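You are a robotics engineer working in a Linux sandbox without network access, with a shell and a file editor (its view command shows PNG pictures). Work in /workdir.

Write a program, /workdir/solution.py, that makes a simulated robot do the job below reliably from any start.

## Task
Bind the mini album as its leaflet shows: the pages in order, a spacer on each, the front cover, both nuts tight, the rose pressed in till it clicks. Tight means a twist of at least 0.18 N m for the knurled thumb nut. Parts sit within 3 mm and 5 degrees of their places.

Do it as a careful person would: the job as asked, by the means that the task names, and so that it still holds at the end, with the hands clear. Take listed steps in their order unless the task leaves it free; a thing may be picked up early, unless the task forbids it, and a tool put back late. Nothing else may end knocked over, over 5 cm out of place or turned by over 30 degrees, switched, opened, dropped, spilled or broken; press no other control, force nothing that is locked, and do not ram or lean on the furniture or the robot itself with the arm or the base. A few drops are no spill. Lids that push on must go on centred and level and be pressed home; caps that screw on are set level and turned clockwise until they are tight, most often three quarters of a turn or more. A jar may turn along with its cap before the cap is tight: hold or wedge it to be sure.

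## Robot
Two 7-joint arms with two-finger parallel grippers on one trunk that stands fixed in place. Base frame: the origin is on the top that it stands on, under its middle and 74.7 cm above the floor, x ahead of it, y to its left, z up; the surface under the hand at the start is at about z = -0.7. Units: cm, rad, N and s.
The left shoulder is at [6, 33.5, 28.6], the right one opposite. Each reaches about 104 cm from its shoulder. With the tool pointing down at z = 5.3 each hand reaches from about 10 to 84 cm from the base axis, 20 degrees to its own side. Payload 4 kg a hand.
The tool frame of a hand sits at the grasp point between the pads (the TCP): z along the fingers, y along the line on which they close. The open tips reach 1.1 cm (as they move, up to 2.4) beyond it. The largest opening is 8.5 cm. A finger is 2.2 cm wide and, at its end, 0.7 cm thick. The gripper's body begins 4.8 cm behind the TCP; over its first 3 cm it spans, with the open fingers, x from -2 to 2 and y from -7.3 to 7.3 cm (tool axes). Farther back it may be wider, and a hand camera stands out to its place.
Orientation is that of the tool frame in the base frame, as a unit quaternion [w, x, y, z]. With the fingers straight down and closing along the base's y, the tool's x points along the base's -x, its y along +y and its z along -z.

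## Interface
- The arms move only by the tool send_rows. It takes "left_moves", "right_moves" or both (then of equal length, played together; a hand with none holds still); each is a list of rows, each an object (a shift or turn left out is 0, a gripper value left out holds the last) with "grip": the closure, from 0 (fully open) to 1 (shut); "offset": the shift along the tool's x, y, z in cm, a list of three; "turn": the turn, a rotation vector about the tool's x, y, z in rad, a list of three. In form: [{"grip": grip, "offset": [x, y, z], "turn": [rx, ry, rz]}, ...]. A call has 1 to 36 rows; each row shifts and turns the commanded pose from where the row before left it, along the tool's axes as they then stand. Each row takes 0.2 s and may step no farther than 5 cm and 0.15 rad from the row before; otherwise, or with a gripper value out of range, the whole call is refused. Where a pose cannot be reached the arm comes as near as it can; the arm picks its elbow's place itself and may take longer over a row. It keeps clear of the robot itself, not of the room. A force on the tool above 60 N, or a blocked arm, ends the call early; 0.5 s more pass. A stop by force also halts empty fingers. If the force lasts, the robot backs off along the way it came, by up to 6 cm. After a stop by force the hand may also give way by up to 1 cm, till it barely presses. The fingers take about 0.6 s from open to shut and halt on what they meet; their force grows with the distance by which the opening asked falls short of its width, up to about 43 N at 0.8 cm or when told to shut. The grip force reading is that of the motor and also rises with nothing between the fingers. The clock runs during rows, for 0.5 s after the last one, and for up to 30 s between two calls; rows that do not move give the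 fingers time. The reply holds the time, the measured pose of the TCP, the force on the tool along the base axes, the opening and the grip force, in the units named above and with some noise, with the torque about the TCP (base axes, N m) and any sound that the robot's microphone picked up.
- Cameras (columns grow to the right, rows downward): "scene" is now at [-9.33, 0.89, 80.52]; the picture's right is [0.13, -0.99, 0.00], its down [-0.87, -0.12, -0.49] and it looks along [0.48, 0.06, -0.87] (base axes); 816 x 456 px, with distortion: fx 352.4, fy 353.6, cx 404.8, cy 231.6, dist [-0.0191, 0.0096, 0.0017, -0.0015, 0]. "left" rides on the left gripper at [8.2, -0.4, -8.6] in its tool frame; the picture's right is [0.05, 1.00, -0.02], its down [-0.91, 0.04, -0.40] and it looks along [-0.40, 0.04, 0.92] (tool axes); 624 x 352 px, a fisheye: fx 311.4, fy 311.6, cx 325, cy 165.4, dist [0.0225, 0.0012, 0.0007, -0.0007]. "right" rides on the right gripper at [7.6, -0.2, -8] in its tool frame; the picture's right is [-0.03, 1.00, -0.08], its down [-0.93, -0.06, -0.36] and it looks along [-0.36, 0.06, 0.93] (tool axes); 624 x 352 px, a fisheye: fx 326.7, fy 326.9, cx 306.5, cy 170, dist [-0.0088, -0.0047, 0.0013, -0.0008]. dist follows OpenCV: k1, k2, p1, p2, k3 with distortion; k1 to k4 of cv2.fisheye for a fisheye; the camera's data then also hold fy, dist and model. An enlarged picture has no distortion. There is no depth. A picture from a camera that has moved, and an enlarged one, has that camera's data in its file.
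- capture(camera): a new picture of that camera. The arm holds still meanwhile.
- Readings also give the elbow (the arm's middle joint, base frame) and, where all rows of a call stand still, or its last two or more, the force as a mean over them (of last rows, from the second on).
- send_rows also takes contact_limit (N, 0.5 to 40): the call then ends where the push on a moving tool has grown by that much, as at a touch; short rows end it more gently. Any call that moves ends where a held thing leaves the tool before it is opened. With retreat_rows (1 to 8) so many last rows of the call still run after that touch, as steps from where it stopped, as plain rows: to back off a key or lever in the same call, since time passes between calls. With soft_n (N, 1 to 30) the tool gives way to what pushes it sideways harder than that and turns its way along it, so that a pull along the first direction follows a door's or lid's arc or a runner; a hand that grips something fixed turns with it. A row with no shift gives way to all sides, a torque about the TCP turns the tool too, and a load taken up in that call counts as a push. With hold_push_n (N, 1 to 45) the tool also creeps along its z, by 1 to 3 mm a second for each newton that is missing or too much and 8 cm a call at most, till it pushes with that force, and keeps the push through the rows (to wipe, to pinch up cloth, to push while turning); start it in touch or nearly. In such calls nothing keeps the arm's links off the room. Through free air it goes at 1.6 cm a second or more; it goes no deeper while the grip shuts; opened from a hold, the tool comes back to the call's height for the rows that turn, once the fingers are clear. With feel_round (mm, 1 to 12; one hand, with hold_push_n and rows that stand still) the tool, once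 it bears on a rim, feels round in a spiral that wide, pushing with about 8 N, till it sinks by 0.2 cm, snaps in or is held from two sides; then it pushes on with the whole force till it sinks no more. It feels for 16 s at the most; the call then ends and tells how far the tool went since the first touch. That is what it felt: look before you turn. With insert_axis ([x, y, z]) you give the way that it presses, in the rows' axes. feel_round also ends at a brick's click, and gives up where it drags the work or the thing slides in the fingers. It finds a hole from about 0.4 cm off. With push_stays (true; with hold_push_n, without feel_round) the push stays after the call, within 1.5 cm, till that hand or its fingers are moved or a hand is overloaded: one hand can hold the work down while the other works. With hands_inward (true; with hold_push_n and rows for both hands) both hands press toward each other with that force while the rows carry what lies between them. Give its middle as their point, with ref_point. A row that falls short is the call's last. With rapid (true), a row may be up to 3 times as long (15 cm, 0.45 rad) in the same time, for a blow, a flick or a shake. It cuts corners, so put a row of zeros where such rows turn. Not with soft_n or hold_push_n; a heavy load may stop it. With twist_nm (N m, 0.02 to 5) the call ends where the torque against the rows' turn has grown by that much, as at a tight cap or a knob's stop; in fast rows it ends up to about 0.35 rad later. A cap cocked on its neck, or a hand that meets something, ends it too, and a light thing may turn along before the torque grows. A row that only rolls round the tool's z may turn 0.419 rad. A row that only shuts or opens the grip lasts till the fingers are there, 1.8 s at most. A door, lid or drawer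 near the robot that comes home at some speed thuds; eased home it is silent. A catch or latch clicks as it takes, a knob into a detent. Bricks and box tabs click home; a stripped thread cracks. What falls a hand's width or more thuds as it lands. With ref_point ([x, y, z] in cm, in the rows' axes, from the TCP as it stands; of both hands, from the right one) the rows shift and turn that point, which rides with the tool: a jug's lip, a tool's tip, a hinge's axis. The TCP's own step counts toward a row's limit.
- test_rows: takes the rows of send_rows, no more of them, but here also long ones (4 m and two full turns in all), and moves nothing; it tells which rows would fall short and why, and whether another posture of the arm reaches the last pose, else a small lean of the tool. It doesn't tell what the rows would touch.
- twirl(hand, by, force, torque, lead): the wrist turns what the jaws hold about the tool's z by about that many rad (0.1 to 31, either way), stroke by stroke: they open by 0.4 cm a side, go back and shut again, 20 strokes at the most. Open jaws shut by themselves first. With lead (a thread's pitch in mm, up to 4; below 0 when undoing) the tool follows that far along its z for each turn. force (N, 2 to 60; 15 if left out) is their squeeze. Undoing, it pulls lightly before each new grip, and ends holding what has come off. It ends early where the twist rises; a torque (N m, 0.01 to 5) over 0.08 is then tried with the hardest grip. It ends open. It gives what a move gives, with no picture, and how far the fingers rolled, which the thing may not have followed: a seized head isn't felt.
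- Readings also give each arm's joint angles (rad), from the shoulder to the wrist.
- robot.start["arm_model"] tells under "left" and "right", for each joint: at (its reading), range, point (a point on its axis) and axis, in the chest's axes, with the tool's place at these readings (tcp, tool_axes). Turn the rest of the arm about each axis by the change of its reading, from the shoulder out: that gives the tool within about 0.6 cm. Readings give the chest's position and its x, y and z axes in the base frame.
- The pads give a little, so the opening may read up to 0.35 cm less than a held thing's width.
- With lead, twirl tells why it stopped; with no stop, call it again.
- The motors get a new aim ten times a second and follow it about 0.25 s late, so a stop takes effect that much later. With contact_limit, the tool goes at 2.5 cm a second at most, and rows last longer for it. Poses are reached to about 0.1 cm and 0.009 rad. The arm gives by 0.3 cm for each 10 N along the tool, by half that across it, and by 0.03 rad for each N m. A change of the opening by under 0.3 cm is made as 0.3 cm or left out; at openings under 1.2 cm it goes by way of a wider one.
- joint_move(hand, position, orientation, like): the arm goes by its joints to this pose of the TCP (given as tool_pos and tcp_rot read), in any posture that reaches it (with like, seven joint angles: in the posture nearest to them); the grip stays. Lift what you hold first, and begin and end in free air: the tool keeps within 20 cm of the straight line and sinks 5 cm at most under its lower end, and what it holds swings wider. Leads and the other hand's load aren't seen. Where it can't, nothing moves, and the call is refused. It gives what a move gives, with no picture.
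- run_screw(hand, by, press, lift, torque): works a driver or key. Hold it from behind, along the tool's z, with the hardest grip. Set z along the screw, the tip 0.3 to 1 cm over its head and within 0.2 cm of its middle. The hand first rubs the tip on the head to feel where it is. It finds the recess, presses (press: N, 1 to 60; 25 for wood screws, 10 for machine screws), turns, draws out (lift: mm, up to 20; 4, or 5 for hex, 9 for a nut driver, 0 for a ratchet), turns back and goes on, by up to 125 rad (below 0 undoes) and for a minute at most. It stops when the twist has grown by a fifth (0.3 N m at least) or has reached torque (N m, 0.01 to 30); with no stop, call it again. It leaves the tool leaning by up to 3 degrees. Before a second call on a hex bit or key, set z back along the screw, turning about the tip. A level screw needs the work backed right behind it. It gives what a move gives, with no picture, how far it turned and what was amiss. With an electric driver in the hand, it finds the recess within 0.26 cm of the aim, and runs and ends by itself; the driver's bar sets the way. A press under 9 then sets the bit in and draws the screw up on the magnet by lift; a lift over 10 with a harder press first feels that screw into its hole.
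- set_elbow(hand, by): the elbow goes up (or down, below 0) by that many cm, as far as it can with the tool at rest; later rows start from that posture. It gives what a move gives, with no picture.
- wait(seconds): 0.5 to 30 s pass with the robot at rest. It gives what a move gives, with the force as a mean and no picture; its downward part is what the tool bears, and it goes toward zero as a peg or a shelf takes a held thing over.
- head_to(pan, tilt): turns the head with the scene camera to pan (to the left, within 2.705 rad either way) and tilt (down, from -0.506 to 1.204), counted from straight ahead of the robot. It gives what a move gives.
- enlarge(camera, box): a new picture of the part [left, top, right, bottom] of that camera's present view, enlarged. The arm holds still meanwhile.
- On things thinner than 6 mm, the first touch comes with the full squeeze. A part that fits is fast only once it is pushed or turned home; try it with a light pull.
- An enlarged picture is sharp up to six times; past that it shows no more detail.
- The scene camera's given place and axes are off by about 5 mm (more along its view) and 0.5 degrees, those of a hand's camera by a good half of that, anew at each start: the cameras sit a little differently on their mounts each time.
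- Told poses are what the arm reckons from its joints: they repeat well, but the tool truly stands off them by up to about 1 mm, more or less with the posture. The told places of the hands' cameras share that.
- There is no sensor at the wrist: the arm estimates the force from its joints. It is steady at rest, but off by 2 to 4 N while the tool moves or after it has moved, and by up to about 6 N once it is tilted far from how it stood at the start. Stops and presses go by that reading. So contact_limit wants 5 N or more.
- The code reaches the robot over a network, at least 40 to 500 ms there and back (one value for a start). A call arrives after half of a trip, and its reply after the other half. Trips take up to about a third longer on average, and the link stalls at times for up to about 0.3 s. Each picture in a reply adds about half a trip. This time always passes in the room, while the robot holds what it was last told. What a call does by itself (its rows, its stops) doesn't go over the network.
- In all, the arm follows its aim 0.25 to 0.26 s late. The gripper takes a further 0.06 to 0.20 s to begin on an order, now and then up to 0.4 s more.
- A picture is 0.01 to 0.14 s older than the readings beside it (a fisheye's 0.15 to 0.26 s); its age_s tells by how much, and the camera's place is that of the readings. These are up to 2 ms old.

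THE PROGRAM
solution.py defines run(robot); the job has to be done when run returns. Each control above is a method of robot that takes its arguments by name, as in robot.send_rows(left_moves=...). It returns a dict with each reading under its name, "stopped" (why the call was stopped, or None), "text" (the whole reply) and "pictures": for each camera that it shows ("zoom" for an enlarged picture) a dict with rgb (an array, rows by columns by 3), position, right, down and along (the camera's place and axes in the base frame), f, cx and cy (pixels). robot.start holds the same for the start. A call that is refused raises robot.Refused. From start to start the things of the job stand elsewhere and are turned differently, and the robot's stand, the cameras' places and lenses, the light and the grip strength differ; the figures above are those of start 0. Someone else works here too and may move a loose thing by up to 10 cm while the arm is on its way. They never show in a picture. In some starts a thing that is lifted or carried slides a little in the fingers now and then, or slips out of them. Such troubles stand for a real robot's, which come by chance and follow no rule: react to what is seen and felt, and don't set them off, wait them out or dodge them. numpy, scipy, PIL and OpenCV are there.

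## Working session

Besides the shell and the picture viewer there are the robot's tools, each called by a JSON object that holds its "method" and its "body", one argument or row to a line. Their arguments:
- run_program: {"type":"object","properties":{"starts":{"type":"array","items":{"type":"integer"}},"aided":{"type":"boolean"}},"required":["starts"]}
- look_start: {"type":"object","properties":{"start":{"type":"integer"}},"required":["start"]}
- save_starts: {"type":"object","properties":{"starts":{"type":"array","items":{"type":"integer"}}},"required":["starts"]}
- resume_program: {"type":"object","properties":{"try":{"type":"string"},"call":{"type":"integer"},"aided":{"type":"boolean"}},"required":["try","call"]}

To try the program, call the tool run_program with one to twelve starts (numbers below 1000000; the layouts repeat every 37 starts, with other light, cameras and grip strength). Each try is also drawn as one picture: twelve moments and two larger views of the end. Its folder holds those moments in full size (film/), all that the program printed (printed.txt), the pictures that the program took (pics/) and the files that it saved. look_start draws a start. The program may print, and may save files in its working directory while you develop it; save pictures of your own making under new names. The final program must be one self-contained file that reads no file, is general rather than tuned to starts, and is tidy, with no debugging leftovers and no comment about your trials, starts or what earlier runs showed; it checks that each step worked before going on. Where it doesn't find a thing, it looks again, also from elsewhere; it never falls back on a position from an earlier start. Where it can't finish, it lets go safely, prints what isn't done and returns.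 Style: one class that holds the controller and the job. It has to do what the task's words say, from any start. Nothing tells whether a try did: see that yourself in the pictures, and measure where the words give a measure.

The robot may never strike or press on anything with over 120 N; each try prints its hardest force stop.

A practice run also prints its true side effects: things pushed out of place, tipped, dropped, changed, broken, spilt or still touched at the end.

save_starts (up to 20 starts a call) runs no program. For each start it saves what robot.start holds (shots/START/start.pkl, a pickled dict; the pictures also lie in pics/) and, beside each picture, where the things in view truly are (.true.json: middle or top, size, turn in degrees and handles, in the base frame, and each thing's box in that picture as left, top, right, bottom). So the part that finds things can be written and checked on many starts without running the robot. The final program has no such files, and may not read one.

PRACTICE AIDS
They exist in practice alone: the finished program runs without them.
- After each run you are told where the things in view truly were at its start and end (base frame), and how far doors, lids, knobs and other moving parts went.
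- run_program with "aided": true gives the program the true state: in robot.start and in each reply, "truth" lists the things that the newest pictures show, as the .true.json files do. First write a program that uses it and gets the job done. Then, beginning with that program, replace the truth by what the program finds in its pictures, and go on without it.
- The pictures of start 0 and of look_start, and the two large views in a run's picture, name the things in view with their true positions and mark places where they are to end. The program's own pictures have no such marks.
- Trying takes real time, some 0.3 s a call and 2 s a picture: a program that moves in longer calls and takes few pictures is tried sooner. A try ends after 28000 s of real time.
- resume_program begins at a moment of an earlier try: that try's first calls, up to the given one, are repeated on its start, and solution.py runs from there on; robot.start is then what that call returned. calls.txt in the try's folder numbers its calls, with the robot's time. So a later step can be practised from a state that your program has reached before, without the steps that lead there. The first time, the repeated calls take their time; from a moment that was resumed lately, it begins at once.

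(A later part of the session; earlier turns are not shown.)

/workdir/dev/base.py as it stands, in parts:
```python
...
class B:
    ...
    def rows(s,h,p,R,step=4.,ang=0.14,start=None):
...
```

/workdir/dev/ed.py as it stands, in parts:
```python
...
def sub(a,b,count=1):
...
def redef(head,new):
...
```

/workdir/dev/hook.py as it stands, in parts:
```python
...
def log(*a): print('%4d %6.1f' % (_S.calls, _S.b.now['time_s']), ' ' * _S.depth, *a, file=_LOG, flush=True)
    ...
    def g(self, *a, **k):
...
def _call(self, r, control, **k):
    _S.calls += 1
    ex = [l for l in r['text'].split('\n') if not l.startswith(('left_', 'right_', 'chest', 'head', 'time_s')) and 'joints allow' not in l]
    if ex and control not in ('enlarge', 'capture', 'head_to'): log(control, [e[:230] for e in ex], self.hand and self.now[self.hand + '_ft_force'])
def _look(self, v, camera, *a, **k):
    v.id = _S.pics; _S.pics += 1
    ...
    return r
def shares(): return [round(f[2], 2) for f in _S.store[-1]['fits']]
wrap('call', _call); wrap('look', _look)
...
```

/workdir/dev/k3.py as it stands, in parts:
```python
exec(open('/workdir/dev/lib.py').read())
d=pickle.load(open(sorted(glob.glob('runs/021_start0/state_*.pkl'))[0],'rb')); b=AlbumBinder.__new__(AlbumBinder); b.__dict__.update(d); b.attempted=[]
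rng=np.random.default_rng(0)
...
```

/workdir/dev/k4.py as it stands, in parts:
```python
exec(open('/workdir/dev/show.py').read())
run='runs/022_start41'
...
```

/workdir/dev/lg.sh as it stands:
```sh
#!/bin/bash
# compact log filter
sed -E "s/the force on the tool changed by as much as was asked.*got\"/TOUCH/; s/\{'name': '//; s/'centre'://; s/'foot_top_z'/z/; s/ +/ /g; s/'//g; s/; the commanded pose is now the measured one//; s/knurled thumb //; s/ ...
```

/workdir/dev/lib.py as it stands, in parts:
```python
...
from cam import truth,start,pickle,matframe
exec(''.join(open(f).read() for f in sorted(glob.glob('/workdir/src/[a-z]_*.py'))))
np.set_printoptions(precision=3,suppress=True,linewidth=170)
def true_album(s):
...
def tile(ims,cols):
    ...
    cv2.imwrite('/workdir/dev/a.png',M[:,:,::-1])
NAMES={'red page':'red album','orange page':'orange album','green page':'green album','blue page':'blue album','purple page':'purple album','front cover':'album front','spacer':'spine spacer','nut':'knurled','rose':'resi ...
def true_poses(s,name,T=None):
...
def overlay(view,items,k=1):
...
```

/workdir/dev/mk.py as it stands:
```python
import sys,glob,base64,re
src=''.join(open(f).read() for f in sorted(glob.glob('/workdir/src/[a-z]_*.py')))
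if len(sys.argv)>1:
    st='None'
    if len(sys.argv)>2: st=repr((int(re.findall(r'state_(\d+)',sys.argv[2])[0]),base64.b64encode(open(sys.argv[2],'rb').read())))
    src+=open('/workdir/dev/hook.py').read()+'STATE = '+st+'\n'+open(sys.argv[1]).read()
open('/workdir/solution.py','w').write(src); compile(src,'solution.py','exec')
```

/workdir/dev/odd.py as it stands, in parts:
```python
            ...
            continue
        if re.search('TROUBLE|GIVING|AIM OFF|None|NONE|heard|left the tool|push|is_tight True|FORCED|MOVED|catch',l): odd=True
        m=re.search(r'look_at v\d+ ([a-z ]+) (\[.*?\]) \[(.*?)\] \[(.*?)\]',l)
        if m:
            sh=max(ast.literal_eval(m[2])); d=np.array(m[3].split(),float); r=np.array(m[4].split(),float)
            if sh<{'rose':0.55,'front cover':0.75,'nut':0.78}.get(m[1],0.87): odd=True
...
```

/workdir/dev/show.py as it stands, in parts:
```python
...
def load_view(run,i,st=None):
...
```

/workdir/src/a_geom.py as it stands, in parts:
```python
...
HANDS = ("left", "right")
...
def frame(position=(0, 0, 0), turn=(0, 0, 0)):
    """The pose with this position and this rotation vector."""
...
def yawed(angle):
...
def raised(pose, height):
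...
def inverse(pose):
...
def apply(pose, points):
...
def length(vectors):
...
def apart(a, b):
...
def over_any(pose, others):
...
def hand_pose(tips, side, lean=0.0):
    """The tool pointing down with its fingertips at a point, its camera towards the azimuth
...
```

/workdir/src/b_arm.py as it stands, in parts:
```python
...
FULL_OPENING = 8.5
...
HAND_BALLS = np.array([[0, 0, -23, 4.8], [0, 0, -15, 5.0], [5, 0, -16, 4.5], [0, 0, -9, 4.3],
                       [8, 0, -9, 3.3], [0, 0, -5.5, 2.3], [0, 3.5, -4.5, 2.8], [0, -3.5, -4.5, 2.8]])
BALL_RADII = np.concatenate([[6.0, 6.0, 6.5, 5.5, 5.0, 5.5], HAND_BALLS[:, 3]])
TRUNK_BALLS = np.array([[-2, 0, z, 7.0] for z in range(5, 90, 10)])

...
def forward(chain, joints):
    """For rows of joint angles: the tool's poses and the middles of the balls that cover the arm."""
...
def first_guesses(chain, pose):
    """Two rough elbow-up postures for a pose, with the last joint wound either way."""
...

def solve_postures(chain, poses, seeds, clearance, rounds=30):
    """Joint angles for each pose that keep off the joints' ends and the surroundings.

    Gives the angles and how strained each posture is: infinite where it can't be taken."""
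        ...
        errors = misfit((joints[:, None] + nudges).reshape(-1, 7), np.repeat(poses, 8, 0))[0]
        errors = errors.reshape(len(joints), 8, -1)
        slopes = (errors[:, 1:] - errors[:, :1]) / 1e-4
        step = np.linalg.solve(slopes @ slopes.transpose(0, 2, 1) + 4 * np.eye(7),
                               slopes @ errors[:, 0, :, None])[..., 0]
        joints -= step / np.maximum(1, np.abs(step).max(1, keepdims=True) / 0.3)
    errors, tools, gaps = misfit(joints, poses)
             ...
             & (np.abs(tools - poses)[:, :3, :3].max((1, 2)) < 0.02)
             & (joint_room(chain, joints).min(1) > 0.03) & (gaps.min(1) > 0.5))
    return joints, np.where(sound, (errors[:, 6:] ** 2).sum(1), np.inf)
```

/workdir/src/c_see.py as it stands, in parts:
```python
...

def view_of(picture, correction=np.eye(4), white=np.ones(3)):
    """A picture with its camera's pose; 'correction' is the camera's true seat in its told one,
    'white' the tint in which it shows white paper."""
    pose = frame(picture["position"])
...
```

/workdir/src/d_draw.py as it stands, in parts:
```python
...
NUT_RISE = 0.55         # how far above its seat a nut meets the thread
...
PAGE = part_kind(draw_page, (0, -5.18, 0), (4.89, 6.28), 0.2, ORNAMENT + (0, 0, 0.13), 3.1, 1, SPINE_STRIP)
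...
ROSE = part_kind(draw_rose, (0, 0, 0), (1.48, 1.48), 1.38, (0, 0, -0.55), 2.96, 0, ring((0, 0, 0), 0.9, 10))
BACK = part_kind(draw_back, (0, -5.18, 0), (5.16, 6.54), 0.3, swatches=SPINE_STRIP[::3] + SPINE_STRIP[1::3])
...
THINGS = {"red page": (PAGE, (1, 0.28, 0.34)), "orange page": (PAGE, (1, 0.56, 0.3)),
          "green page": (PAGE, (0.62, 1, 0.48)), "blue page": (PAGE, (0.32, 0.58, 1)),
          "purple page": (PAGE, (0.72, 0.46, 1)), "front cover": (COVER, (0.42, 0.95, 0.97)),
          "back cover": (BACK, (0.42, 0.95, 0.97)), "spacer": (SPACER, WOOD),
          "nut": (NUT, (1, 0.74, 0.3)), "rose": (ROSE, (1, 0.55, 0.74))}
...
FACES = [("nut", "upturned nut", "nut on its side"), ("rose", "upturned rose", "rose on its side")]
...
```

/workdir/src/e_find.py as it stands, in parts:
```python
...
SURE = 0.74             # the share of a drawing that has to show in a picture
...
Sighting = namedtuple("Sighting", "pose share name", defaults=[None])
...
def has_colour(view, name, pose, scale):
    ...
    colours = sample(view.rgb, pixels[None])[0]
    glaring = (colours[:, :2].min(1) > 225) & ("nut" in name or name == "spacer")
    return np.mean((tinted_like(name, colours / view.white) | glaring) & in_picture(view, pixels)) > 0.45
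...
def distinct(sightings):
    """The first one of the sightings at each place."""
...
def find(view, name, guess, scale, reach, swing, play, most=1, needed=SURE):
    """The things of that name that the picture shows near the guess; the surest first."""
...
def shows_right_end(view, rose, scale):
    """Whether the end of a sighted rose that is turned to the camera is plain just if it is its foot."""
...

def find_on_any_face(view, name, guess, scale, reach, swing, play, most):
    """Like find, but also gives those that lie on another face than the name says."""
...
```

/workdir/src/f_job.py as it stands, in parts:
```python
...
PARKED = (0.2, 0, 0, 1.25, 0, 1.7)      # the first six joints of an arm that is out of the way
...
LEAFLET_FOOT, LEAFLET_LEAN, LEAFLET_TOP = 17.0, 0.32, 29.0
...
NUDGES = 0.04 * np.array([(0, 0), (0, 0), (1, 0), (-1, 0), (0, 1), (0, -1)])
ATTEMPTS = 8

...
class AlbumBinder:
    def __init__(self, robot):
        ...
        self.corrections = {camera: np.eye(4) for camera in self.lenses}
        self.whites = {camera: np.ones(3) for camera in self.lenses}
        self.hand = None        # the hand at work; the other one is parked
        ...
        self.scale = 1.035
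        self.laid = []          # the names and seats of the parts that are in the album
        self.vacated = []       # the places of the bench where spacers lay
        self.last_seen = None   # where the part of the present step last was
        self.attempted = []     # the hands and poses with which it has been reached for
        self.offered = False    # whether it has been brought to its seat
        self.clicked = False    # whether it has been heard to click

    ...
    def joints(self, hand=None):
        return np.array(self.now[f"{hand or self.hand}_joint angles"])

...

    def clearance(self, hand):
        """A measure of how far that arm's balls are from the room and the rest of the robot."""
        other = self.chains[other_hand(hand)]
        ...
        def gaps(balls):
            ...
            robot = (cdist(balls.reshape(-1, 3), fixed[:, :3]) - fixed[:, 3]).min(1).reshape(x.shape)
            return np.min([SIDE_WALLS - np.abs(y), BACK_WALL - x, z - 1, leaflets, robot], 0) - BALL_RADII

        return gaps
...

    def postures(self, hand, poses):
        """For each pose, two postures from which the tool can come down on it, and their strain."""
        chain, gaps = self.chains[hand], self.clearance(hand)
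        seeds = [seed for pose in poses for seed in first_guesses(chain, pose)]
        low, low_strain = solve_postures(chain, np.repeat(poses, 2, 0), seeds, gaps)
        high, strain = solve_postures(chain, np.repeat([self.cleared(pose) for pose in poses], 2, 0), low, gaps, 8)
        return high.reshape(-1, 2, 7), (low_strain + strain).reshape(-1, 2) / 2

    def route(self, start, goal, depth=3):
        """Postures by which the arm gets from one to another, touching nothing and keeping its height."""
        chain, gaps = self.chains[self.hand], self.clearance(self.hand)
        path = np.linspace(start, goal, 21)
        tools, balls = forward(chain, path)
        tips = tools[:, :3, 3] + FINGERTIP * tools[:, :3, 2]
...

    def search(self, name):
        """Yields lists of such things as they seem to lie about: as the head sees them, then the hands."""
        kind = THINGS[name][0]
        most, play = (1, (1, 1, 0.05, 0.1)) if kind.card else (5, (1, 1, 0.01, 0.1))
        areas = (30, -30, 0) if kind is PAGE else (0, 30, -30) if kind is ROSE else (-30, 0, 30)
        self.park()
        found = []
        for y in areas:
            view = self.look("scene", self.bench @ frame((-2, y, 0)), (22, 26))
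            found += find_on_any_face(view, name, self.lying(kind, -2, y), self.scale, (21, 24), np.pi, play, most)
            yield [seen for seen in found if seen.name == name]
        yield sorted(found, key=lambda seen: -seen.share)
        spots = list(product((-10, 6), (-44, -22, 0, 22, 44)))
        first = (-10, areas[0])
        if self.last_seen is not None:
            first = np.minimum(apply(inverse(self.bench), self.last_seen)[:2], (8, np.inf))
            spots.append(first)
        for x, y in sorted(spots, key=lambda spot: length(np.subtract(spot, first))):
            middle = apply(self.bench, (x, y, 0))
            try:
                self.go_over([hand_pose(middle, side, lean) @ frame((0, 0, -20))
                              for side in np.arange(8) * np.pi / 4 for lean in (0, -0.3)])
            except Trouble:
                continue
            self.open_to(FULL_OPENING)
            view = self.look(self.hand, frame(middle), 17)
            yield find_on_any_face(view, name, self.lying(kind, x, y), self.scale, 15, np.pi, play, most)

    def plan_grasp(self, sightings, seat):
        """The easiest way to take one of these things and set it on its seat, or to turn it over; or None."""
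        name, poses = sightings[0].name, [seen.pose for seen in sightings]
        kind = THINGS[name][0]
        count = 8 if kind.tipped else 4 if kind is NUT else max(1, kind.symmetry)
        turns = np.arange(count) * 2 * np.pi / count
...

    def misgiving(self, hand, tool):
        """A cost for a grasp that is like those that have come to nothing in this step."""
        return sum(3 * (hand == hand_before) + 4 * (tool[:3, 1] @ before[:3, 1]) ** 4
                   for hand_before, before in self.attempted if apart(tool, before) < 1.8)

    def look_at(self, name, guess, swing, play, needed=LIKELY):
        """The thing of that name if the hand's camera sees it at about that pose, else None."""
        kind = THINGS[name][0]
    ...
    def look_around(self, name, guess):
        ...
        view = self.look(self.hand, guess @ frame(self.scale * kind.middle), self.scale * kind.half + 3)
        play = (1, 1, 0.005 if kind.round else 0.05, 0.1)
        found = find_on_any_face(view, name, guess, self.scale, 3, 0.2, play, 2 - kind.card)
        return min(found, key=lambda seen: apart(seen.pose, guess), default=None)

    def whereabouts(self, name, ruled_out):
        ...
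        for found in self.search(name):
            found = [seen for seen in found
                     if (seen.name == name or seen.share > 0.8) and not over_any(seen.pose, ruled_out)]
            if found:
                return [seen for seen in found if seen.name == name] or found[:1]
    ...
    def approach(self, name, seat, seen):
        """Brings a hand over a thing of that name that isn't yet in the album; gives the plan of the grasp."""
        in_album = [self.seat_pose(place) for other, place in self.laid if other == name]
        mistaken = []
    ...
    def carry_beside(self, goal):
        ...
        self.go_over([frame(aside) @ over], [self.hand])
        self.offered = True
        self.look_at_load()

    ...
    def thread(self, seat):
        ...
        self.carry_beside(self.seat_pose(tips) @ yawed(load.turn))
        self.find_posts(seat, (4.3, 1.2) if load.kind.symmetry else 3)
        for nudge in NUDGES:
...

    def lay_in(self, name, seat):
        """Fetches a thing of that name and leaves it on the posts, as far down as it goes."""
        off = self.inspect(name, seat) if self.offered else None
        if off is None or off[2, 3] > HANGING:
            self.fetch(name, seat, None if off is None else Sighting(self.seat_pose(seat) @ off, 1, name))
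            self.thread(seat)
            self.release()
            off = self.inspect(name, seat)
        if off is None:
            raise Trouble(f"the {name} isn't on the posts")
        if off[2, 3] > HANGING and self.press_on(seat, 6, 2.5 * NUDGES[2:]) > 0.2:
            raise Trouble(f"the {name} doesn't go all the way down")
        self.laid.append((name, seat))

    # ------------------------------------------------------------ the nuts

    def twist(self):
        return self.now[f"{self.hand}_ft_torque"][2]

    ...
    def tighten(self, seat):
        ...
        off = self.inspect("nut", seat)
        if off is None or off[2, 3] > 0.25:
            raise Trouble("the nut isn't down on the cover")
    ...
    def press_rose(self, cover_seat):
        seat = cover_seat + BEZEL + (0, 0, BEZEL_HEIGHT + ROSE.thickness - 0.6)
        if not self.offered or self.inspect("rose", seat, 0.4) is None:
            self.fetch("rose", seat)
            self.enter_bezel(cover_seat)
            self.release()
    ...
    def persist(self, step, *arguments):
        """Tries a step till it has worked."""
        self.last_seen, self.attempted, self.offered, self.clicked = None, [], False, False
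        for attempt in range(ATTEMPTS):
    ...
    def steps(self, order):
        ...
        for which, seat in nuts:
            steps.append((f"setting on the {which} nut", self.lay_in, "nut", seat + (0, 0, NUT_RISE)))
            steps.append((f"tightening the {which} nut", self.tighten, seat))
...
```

```bash
cd /workdir && cat > dev/k5.py <<'EOF'
exec(open('/workdir/dev/lib.py').read())
chains,data=pickle.load(open('runs/023_start1/ik.pkl','rb')); np.set_printoptions(precision=2)
def minnorm(ch,q,T,n=12):
    T0=forward(ch,q)[0][0]
    for k in range(1,n+3):
        G=T.copy(); G[:3,3]=T0[:3,3]+min(1,k/n)*(T-T0)[:3,3]
        Ts=forward(ch,q+np.vstack([np.zeros(7),1e-4*np.eye(7)]))[0]
        e=np.hstack([(Ts-G)[:,:3,3],15*np.cross(G[None,:3,:3],Ts[:,:3,:3],axis=1).sum(2)]); J=((e[1:]-e[0])/1e-4).T
        q=q-np.linalg.pinv(J)@e[0]
    return q
for h,low,high,Q in data:
    ch=chains[h]; E=forward(ch,Q)[1][:,2]; qm=minnorm(ch,Q[2],low)
    print(h[0],'q7',Q[[0,2,3,4,5],6],'q3',Q[[0,2,3,4,5],2],'q4 %.2f'%Q[4,3],'| model q7 %.2f q3 %.2f'%(qm[6],qm[2]),'elbow err',(E[4]-forward(ch,qm)[1][0,2]).round(0))
EOF
python3 dev/k5.py
```

```text
r q7 [2.66 2.66 2.51 2.42 2.66] q3 [-1.44 -1.45 -1.26 -1.18 -1.45] q4 2.46 | model q7 2.41 q3 -1.18 elbow err [-0. -0. -0.]
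r q7 [-2.55 -2.51 -2.48 -2.47 -2.49] q3 [-0.01  0.04  0.04  0.03  0.08] q4 2.48 | model q7 -2.50 q3 0.03 elbow err [ 0. -0. -0.]
r q7 [-2.61 -2.6  -2.6  -2.6  -2.6 ] q3 [0.   0.02 0.02 0.02 0.02] q4 2.38 | model q7 -2.60 q3 0.02 elbow err [ 0.  0. -0.]
r q7 [0.67 0.66 0.67 0.64 0.66] q3 [0.26 0.23 0.23 0.23 0.23] q4 2.09 | model q7 0.65 q3 0.24 elbow err [-0. -0.  0.]
r q7 [-2.66 -2.64 -2.61 -2.59 -2.63] q3 [0.47 0.5  0.48 0.46 0.52] q4 1.96 | model q7 -2.60 q3 0.46 elbow err [-0.  0. -0.]
r q7 [-0.27 -0.29 -0.29 -0.29 -0.29] q3 [-0.   -0.03 -0.03 -0.03 -0.03] q4 2.25 | model q7 -0.29 q3 -0.03 elbow err [ 0.  0. -0.]
r q7 [-2.66 -2.65 -2.6  -2.57 -2.65] q3 [0.99 1.   0.94 0.91 1.01] q4 2.00 | model q7 -2.57 q3 0.91 elbow err [ 0.  0. -0.]
r q7 [-2.66 -2.64 -2.64 -2.64 -2.64] q3 [0.56 0.58 0.58 0.57 0.58] q4 1.75 | model q7 -2.64 q3 0.57 elbow err [ 0.  0. -0.]
r q7 [1.27 1.2  1.15 1.13 1.21] q3 [0.83 0.79 0.75 0.73 0.8 ] q4 2.33 | model q7 1.15 q3 0.74 elbow err [-0.  0. -0.]
r q7 [2.66 2.66 2.47 2.33 2.66] q3 [-1.21 -1.21 -0.98 -0.85 -1.2 ] q4 2.48 | model q7 2.34 q3 -0.86 elbow err [ 0.  0. -0.]
l q7 [2.47 2.42 2.43 2.42 2.42] q3 [-0.   -0.09 -0.04 -0.04 -0.08] q4 2.24 | model q7 2.39 q3 -0.06 elbow err [-0. -0.  0.]
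l q7 [-1.11 -1.1  -1.1  -1.1  -1.1 ] q3 [-0.    0.01  0.01  0.01  0.01] q4 1.64 | model q7 -1.10 q3 0.01 elbow err [ 0. -0. -0.]
l q7 [2.12 2.12 2.12 2.13 2.12] q3 [ 0.    0.   -0.01  0.01 -0.  ] q4 1.83 | model q7 2.12 q3 0.00 elbow err [-0. -0. -0.]
l q7 [2.97 2.99 3.   2.99 2.99] q3 [-1.55 -1.47 -1.45 -1.43 -1.43] q4 0.98 | model q7 2.98 q3 -1.47 elbow err [-0.  0.  1.]
l q7 [-1.1  -1.09 -1.09 -1.09 -1.09] q3 [-0.    0.02  0.02  0.02  0.02] q4 1.69 | model q7 -1.09 q3 0.02 elbow err [-0. -0. -0.]
l q7 [2.65 2.63 2.63 2.63 2.63] q3 [-0.04 -0.07 -0.07 -0.08 -0.08] q4 1.41 | model q7 2.64 q3 -0.07 elbow err [0. 0. 0.]
l q7 [2.66 2.64 2.58 2.55 2.63] q3 [-0.75 -0.78 -0.72 -0.69 -0.79] q4 2.09 | model q7 2.56 q3 -0.68 elbow err [ 0.  0. -0.]
l q7 [2.34 2.34 2.33 2.32 2.33] q3 [-0.   -0.01 -0.02 -0.02 -0.02] q4 2.02 | model q7 2.33 q3 -0.01 elbow err [ 0.  0. -0.]
```

```bash
cd /workdir && sed -n '/checkpoint 13/,$p' runs/022_start44/log.txt | grep -v "short 0.00" | sed -E "s/FORCED //; s/\] \[[-0-9. ]*\] \[[-0-9. ]*\] \| album:/]/" | dev/lg.sh 140 | sed -n '8,20p'; cat > /tmp/q.py <<'EOF'
exec(open('/workdir/dev/show.py').read())
import re
ims=[]
L=[(44,int(m)) for m in re.findall(r'look_at v(\d+) [a-z ]+ \[.*?\] None',open('runs/022_start44/log.txt').read())][:2]
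for s,i in [(60,122),(60,132),(60,141),(60,146)]+L:
    v,e=load_view('runs/022_start%d'%s,i); F=sorted(e['fits'],key=lambda f:-f[2])[:1]
    im=overlay(v,[((THINGS[f[0]][0] if f[0] in THINGS else globals()[f[0]]),f[1],e['scale']) for f in F]); k=400/max(im.shape)
    im=cv2.resize(im,None,fx=k,fy=k); cv2.putText(im,'%d v%d '%(s,i)+' '.join('%s %.2f'%(f[0],f[2]) for f in F),(3,16),0,.55,(255,255,0),2); ims.append(im)
tile(ims,3)
EOF
python3 /tmp/q.py
```

```text
 760 1236.6 TROUBLE in whereabouts no nut is to be seen within reach
 763 1243.1 swing off [-0.279 0.01 -0.283 -0.013 0.003 0.003 -0.004]
 807 1313.4 TROUBLE in whereabouts no nut is to be seen within reach
 810 1319.8 swing off [-0.254 0.01 -0.262 -0.013 0.007 0.005 -0.007]
 838 1365.2 plan 1 right cost 1.5 side 0.79 lean 0.00 shift -0.0 turn 0.00 [2.57 -8.95 7.72] [0.004 -0.001 -0. ]
 843 1377.1 look_at v199 nut [0.86, 0.28, 0.13, 0.36, 0.46, 0.27, 0.41, 0.28, 0.32, 0.27, 0.31, 0.22, 0.27, 0.18, 0.24, 0.19, 0.26, 0.35, 0.
 847 1381.7 look_at v200 nut [0.95, 0.24, 0.12] [2.42 -8.83 6.91] [0.004 -0.009 -0.002]
 849 1385.0 send_rows ["stopped in row 6 (right hand): TOUCH] [-2.8, 1.4, 1.3]
 851 1387.6 shut 2.52 33.8 [-4.8, 2.1, 6.9]
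 853 1390.2 drop of nut 0.37 [3.05 -0.1 9.45] [-0.051 0.018 0.038]
 855 1392.9 TROUBLE in thread the nut has slipped out of the fingers
 871 1419.7 search v205 [(nut, 0.87)] [([2.8, 0.0, 6.3], 1)]
 871 1419.7 plan 1 left cost 1.1 side -1.57 lean 0.00 shift 0.0 turn 0.00 [2.75 -5.54 6.8 ] [0.007 0.005 0.003]
```

View /workdir/dev/a.png

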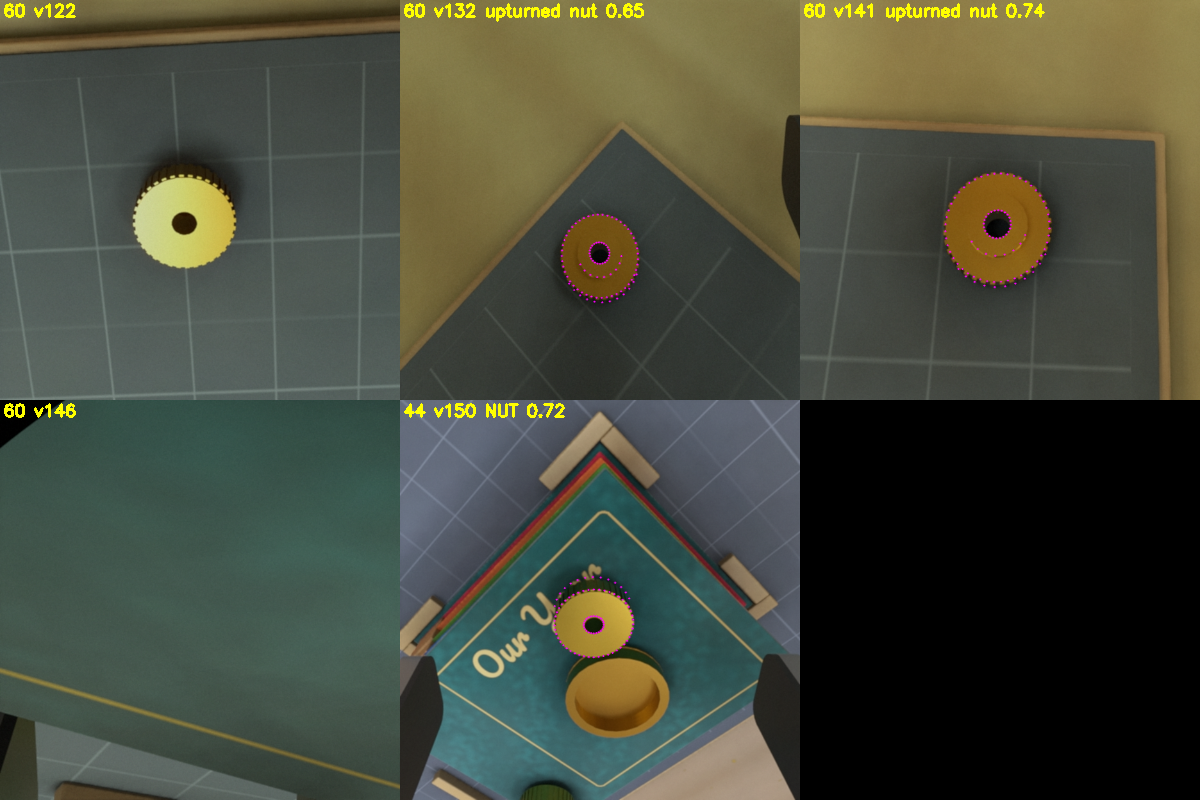

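```bash
cd /workdir && rm -rf dev/src_bak3 && cp -r src dev/src_bak3 && cat > /tmp/e.py <<'EOF'
exec(open('/workdir/dev/ed.py').read())
# --- the real descent
sub('''def solve_postures(chain, poses, seeds, clearance, rounds=30):
    """Joint angles for each pose that keep off the joints' ends and the surroundings.
''','''def solve_postures(chain, poses, seeds, clearance, rounds=30, steered=True):
    """Joint angles for each pose that keep off the joints' ends and the surroundings or, if not
    'steered', that the arm comes to by the least motion, as it does when it follows rows.
''')
sub('''        errors = errors.reshape(len(joints), 8, -1)
''','''        errors = errors.reshape(len(joints), 8, -1)[..., :None if steered else 6]
''')
sub('''np.abs(step).max(1, keepdims=True) / 0.3)''','''np.abs(step).max(1, keepdims=True) / (0.3 if steered else 0.1))''')
sub('''(gaps.min(1) > 0.5))''','''(gaps > LEAST_GAPS).all(1))''')
sub('''TRUNK_BALLS =''','''LEAST_GAPS = np.array([1.5] * 6 + [0.5] * len(HAND_BALLS))
FINGER_BALLS = np.array([[0, 2.2, 1.4, 1.3], [0, -2.2, 1.4, 1.3], [0, 2.6, -1, 1.8], [0, -2.6, -1, 1.8], [4, 0, -3, 1]])
TRUNK_BALLS =''')
redef('    def postures(','''
    def postures(self, hand, poses):
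        """For each pose, two postures from which the tool can come down on it, and their strain."""
        chain, gaps = self.chains[hand], self.clearance(hand)
        seeds = [seed for pose in poses for seed in first_guesses(chain, pose)]
        lows, highs = np.repeat(poses, 2, 0), np.repeat([self.cleared(pose) for pose in poses], 2, 0)
        low, low_strain = solve_postures(chain, lows, seeds, gaps)
        risen, risen_strain = solve_postures(chain, highs, low, gaps, 8, steered=False)
        high, high_strain = solve_postures(chain, highs, low, gaps, 8)
        sunk_strain = solve_postures(chain, lows, high, gaps, 8, steered=False)[1]
        strains = np.array([low_strain + risen_strain, high_strain + sunk_strain]) / 2
        return np.where(strains.argmin(0)[:, None], high, risen).reshape(-1, 2, 7), strains.min(0).reshape(-1, 2)
''')
# --- the album as an obstacle
sub('''    def clearance(self, hand):
''','''    def stack_height(self):
        return self.scale * max((seat[2] for seat, name in self.laid.items() if name != "nut"), default=0)

    def from_album(self, points):
        """How far points are from the stack of pages."""
        x, y, z = np.moveaxis(apply(inverse(self.bench), points), -1, 0)
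        half = self.scale * BACK.half
        return length(np.stack([np.abs(x) - half[0], np.abs(y) - half[1], z - self.stack_height()], -1).clip(0))

    def clearance(self, hand):
''')
sub('''            return np.min([SIDE_WALLS - np.abs(y), BACK_WALL - x, z - 1, leaflets, robot], 0) - BALL_RADII
''','''            room = [SIDE_WALLS - np.abs(y), BACK_WALL - x, z - 1, leaflets, self.from_album(balls), robot]
            return np.min(room, 0) - BALL_RADII
''')
redef('    def misgiving(','''
    def misgiving(self, hand, tool):
        """A cost for a grasp that brushes the album, or is like those that have come to nothing in this step."""
        brushing = (FINGER_BALLS[:, 3] - self.from_album(apply(tool, FINGER_BALLS[:, :3]))).clip(0).max()
        return 100 * brushing + sum(3 * (hand == hand_before) + 4 * (tool[:3, 1] @ before[:3, 1]) ** 4
                                    for hand_before, before in self.attempted if apart(tool, before) < 1.8)
''')
# --- laid and offered by seat
sub('''        self.laid = []          # the names and seats of the parts that are in the album
''','''        self.offered = set()    # the seats to which a part has been brought
        self.laid = {}          # the names of the parts that are in the album, by their seats
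''')
sub('''        self.offered = False    # whether it has been brought to its seat
''','')
sub('''        self.last_seen, self.attempted, self.offered, self.clicked = None, [], False, False''','''        self.last_seen, self.attempted, self.clicked = None, [], False''')
sub('''for other, place in self.laid if other == name]''','''for place, other in self.laid.items() if other == name]''')
sub('''        self.offered = True
''','')
sub('''        self.find_posts(seat, (4.3''','''        self.offered.add(tuple(seat))
        self.find_posts(seat, (4.3''')
redef('    def lay_in(','''
    def lay_in(self, name, seat):
        """Sees to it that a thing of that name lies on the posts, as far down as it goes."""
        off = self.inspect(name, seat) if tuple(seat) in self.offered else None
        if off is None or off[2, 3] > HANGING:
            self.fetch(name, seat, None if off is None else Sighting(self.seat_pose(seat) @ off, 1, name))
            self.thread(seat)
            self.release()
            off = self.inspect(name, seat)
        if off is None:
            raise Trouble(f"the {name} isn't on the posts")
        if off[2, 3] > HANGING and self.press_on(seat, 6, 2.5 * NUDGES[2:]) > 0.2:
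            raise Trouble(f"the {name} doesn't go all the way down")
        self.laid[tuple(seat)] = name
''')
sub('''    def twist(self):
''','''    def set_on_nut(self, seat, cover_seat):
        """A mishap with the first nut may have knocked the loose cover off, so that is seen to first."""
        if self.attempted and "nut" not in self.laid.values():
            self.lay_in("front cover", cover_seat)
        self.lay_in("nut", seat + (0, 0, NUT_RISE))

    def twist(self):
''')
sub('''self.lay_in, "nut", seat + (0, 0, NUT_RISE)))''','''self.set_on_nut, seat, top))''')
sub('''if off is None or off[2, 3] > 0.25:''','''if off is None or abs(off[2, 3]) > 0.25:''')
sub('''        if not self.offered or self.inspect("rose", seat, 0.4) is None:
            self.fetch("rose", seat)
''','''        if tuple(seat) not in self.offered or self.inspect("rose", seat, 0.4) is None:
            self.fetch("rose", seat)
            self.offered.add(tuple(seat))
''')
sub('ATTEMPTS = 8','ATTEMPTS = 12')
# --- seeing
sub('''    glaring = (colours[:, :2].min(1) > 225) &''','''    glaring = (colours > np.minimum(225, 0.85 * view.white))[:, :2].all(1) &''')
sub('''white=np.ones(3)):''','''white=np.full(3, 255.0)):''')
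sub('''self.whites = {camera: np.ones(3) for camera in self.lenses}''','''self.whites = {camera: lens.white for camera, lens in self.lenses.items()}''')
sub("""'white' the tint in which""","""'white' the colour in which""")
redef('def find_on_any_face(','''
def find_on_any_face(view, name, guess, scale, reach, swing, play, most, needed=SURE):
    """Like find, but also gives those that lie on another face than the name says."""
    names = next((names for names in FACES if name in names), [name])
    found = [seen for other in names[:2] for seen in find(view, other, guess, scale, reach, swing, play, most, needed)]
    for on_side, yaw in product(names[2:], np.arange(4) * np.pi / 2):
        found += find(view, on_side, guess @ yawed(yaw), scale, reach, np.pi / 4, play, most, needed + 0.05)
    found = [seen for seen in found if "rose" not in name or shows_right_end(view, seen, scale)]
    return distinct(sorted(found, key=lambda seen: 0.04 * (seen.name != name) - seen.share))
''')
sub('''            found = [seen for seen in found
                     if (seen.name == name or seen.share > 0.8) and not over_any(seen.pose, ruled_out)]
''','''            found = [seen for seen in found if not over_any(seen.pose, ruled_out)]
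''')
sub('''        play = (1, 1, 0.005 if kind.round else 0.05, 0.1)
        found = find_on_any_face(view, name, guess, self.scale, 3, 0.2, play, 2 - kind.card)
''','''        play, needed = ((1, 1, 0.005, 0.1), 0.6) if kind.round else ((1, 1, 0.05, 0.1), SURE)
        found = find_on_any_face(view, name, guess, self.scale, 3, 0.2, play, 2 - kind.card, needed)
''')
redef('    def search(','''
    def search(self, name):
        """Yields lists of such things as they seem to lie about: as the head sees them, then the hands.

        One that may have fallen is sought on and near the album first, where it would be in the way."""
        kind = THINGS[name][0]
        most, play = (1 if kind.card else 5), (1, 1, 0.01 if kind.round else 0.05, 0.1)
        first = (-10, 30 if kind is PAGE else 0 if kind is ROSE else -30)
        areas = [(self.lying(kind, -2, y), np.array([21, 24])) for y in sorted((0, 30, -30), key=lambda y: -y * first[1])]
        spots = list(product((-10, 6), (-44, -22, 0, 22, 44)))
        if self.last_seen is not None:
            areas.append((raised(self.lying(kind, 0, 0), self.stack_height()), 10))
            areas.sort(key=lambda area: length((area[0] @ frame(kind.middle) - self.bench)[:2, 3]) // 1.5 % 15)
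            first = np.minimum(apply(inverse(self.bench), self.last_seen)[:2], (8, np.inf))
            spots.append(first)
        self.park()
''')
EOF
python3 /tmp/e.py; cat > /tmp/e.py <<'EOF'
exec(open('/workdir/dev/ed.py').read())
redef('    def search(','''
    def search(self, name):
        """Yields lists of such things as they seem to lie about: as the head sees them, then the hands.

        One that may have fallen is sought on and near the album first, where it would be in the way."""
        kind = THINGS[name][0]
        most, play = (1 if kind.card else 5), (1, 1, 0.01 if kind.round else 0.05, 0.1)
        side = 30 if kind is PAGE else -30
        first, spots = (-10, side), list(product((-10, 6), (-44, -22, 0, 22, 44)))
        sides = (0, side, -side) if kind is ROSE or self.last_seen is not None else (side, 0, -side)
        areas = [(self.lying(kind, -2, y), np.array([21, 24])) for y in sides]
        if self.last_seen is not None:
            areas.insert(0, (raised(self.lying(kind, 0, 0), self.stack_height()), 8))
            first = np.minimum(apply(inverse(self.bench), self.last_seen)[:2], (8, np.inf))
            spots.append(first)
        self.park()
        found = []
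        for guess, reach in areas:
            view = self.look("scene", guess @ frame(self.scale * kind.middle), np.maximum(reach + 1.5, 16))
            found += find_on_any_face(view, name, guess, self.scale, reach, np.pi, play, most)
            yield distinct(seen for seen in found if seen.name == name)
        yield sorted(found, key=lambda seen: -seen.share)
        for x, y in sorted(spots, key=lambda spot: length(np.subtract(spot, first))):
            middle = apply(self.bench, (x, y, 0))
            try:
                self.go_over([hand_pose(middle, side, lean) @ frame((0, 0, -20))
                              for side in np.arange(8) * np.pi / 4 for lean in (0, -0.3)])
            except Trouble:
                continue
            self.open_to(FULL_OPENING)
            view = self.look(self.hand, frame(middle), 17)
            yield find_on_any_face(view, name, self.lying(kind, x, y), self.scale, 15, np.pi, play, most)
''')
EOF
python3 /tmp/e.py; cat > dev/k6.py <<'EOF'
import sys
exec(open('/workdir/dev/lib.py').read().replace("/workdir/src/",sys.argv[1]+'/'))
d=pickle.load(open(sorted(glob.glob('runs/021_start0/state_*.pkl'))[0],'rb')); b=AlbumBinder.__new__(AlbumBinder); b.__dict__.update(d); b.attempted=[]
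for h in HANDS: b.now[h+'_joint angles']=[*PARKED,0]
for s in (1,4,5,9,12,13,19,21,23,28,29,31):
    A,b.scale=true_album(s); b.albums=dict.fromkeys(HANDS,A); b.bench=b.seat_pose(BACK.middle); out=[]; T=0
    for name,z in (('red page',.2),('blue page',3.2),('purple page',4.2),('spacer',5),('front cover',5.32),('nut',7)):
        b.laid={(0,0,min(5.32,z-THINGS[name][0].thickness)):'x'}; c=[]
        for p in true_poses(s,name):
            t=time.process_time(); r=b.plan_grasp([Sighting(p,1,name)],np.array([-3.2*(name=='nut'),0,z])); T=max(T,time.process_time()-t)
            c.append('NONE' if r is None else '%s%.0f'%(r.hand[0],r.cost))
        out.append(name[:3]+':'+','.join(c))
    print(s,' '.join(out),'%.0fs'%T)
EOF
(python3 dev/k6.py /workdir/dev/src_bak3 > /tmp/a.txt &) ; python3 dev/k6.py /workdir/src > /tmp/b.txt; paste -d'\n' /tmp/a.txt /tmp/b.txt
```

```text
1 red:l5 blu:l3 pur:r2 spa:r6,r6,r6,r13,r13 fro:l13 nut:r5,r4 0s
1 red:l5 blu:l3 pur:r2 spa:r6,r6,r6,r13,r13 fro:l14 nut:r5,r4 1s
4 red:r8 blu:l4 pur:r2 spa:r6,r7,r6,l5,r13 fro:l6 nut:r4,r6 0s
4 red:r8 blu:l4 pur:r2 spa:r6,r7,r6,l5,r13 fro:l6 nut:r4,r6 1s
5 red:l15 blu:l4 pur:r3 spa:l5,r5,r5,l3,l4 fro:r2 nut:l5,l14 1s
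5 red:l15 blu:l4 pur:r3 spa:l5,r5,r5,l3,l4 fro:r2 nut:l5,l14 2s
9 red:l15 blu:l4 pur:r3 spa:r4,l5,r5,l3,r3 fro:r2 nut:r3,r3 0s
9 red:l15 blu:l4 pur:r3 spa:r4,l5,r5,l3,r3 fro:r2 nut:r3,r3 1s
12 red:l15 blu:l4 pur:r3 spa:r3,r4,r4,l3,r3 fro:r2 nut:r3,l4 0s
12 red:l15 blu:l4 pur:r3 spa:r3,r4,r4,l3,r3 fro:r2 nut:r3,l4 1s
13 red:l22 blu:l4 pur:r3 spa:r4,l5,l5,l3,l4 fro:r2 nut:l4,l4 0s
13 red:l22 blu:l4 pur:r3 spa:r4,l5,l5,l3,l4 fro:r2 nut:l4,l4 1s
19 red:l4 blu:l3 pur:r3 spa:r4,r4,r5,l3,l3 fro:r2 nut:l4,l16 1s
19 red:l4 blu:l3 pur:r3 spa:r4,r4,r5,l3,l3 fro:r2 nut:l4,l16 2s
21 red:r24 blu:l4 pur:r5 spa:r4,r5,l5,r3,l4 fro:r2 nut:r3,l4 0s
21 red:r24 blu:l4 pur:r5 spa:r4,r5,l5,r3,l4 fro:r2 nut:r3,l4 1s
23 red:r4 blu:l4 pur:r2 spa:r5,r5,r7,r3,r4 fro:r2 nut:r4,r13 1s
23 red:r4 blu:l4 pur:r2 spa:r5,r5,r7,r3,r4 fro:r2 nut:r4,r13 2s
28 red:r26 blu:l4 pur:r9 spa:r4,r4,r4,l4,l4 fro:r2 nut:l4,l4 0s
28 red:r26 blu:l4 pur:r9 spa:r4,r4,r4,l4,l4 fro:r2 nut:l4,l4 1s
29 red:r4 blu:l4 pur:r2 spa:r4,r5,r5,r12,r12 fro:l4 nut:r4,r13 1s
29 red:r4 blu:l4 pur:r2 spa:r4,r5,r5,r12,r8 fro:l5 nut:r4,r13 2s
31 red:l4 blu:l3 pur:r3 spa:l5,r6,r5,l3,l4 fro:r2 nut:r12,l17 1s
31 red:l4 blu:l3 pur:r3 spa:l5,r6,r5,l3,l4 fro:r2 nut:r12,l17 2s
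```

```bash
cd /workdir && cat > dev/k4.py <<'EOF'
exec(open('/workdir/dev/show.py').read())
run='runs/022_start41'
d=pickle.load(open(run+'/state_500.pkl','rb')); b=AlbumBinder.__new__(AlbumBinder); b.__dict__.update(d); st=pickle.load(open(run+'/store.pkl','rb')); b.laid={}
ch=b.chains['right']; g=b.clearance('right'); low=raised(st[127]['tool'],-2); high=st[126]['tool']
q,s=solve_postures(ch,[low]*2,first_guesses(ch,low),g); h,s=solve_postures(ch,[high]*2,q,g,8); k,s=solve_postures(ch,[low]*2,h,g,8,steered=False)
for i in (0,1):
    B=forward(ch,k[i])[1]; print(h[i],k[i],s[i],g(B)[0].round(1),'elbow',apply(inverse(b.bench),B[0,2]))
print(b.postures('right',[low]))
EOF
python3 dev/k4.py; ls runs/022_start41/film
```

```text
[-0.475  0.196 -0.022  2.409  0.011  0.531 -2.572] [-0.493  0.517 -0.004  2.51   0.028  0.109 -2.553] inf [ 8.  15.5 12.  12.4 12.4 11.5 12.1 11.5  9.1  6.2  7.1  4.7  3.2  3.2] elbow [ -9.835 -39.047  64.651]
[-1.425  0.545 -1.315  2.383  0.802  0.778  2.787] [-1.092  0.709 -0.843  2.488  1.345  0.524  2.346] inf [ 7.9  5.7 -1.2  3.9  8.5 11.5 12.1 11.5  9.1  6.2  7.1  4.7  3.2  3.2] elbow [-17.829 -52.163  60.34 ]
(array([[[-0.521,  0.199, -0.035,  2.404,  0.016,  0.532, -2.543],
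        [-1.284,  0.354, -0.978,  2.382,  0.524,  0.616,  3.165]]]), array([[inf, inf]]))
00_0s.png
01_37s.png
02_79s.png
03_130s.png
04_208s.png
05_324s.png
06_454s.png
07_639s.png
08_790s.png
09_981s.png
10_1153s.png
11_1390s.png
```

View /workdir/runs/022_start41/film/08_790s.png

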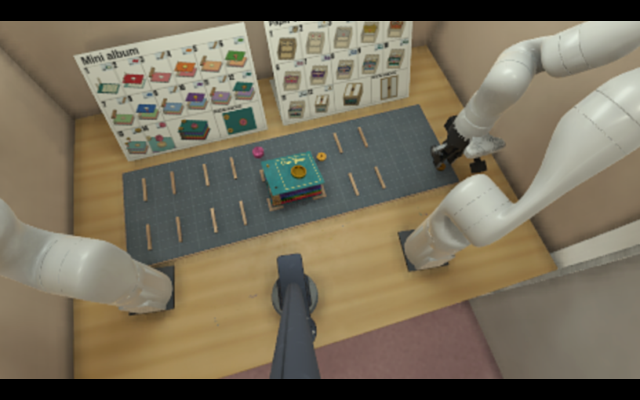

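```bash
cd /workdir && python3 - <<'EOF'
s=open('dev/hook.py').read()
s=s.replace("""def _look(self""","""    if self.hand and self.albums and control in ('send_rows', 'joint_move'):
        B = apply(inverse(self.bench), forward(self.chains[self.hand], self.joints())[1][0]); x, y, z = B.T
        g = np.minimum(SIDE_WALLS - np.abs(y), np.maximum((LEAFLET_FOOT - x) * np.cos(LEAFLET_LEAN) + z * np.sin(LEAFLET_LEAN), z - LEAFLET_TOP)) - BALL_RADII
        if g.min() < 0.5: log('FORCED ROOM %.1f ball %d' % (g.min(), g.argmin()))
def _look(self""",1).replace("'head', 'time_s'))","'head', 'time_s', 'hardest'))").replace("def shares(): return [round(f[2], 2) for f in _S.store[-1]['fits']]","def shares(): return sorted([round(f[2], 2) for f in _S.store[-1]['fits']])[::-1][:3]")
open('dev/hook.py','w').write(s)
s=open('dev/odd.py').read().replace("MOVED|catch","MOVED|catch|leant|struck").replace("max(ast.literal_eval(m[2]))","max(ast.literal_eval(m[2]) or [0])"); open('dev/odd.py','w').write(s)
EOF
python3 dev/mk.py dev/drop.py && awk 'length>120{print FILENAME": "FNR}' src/*.py
```

```text
(no output)
```

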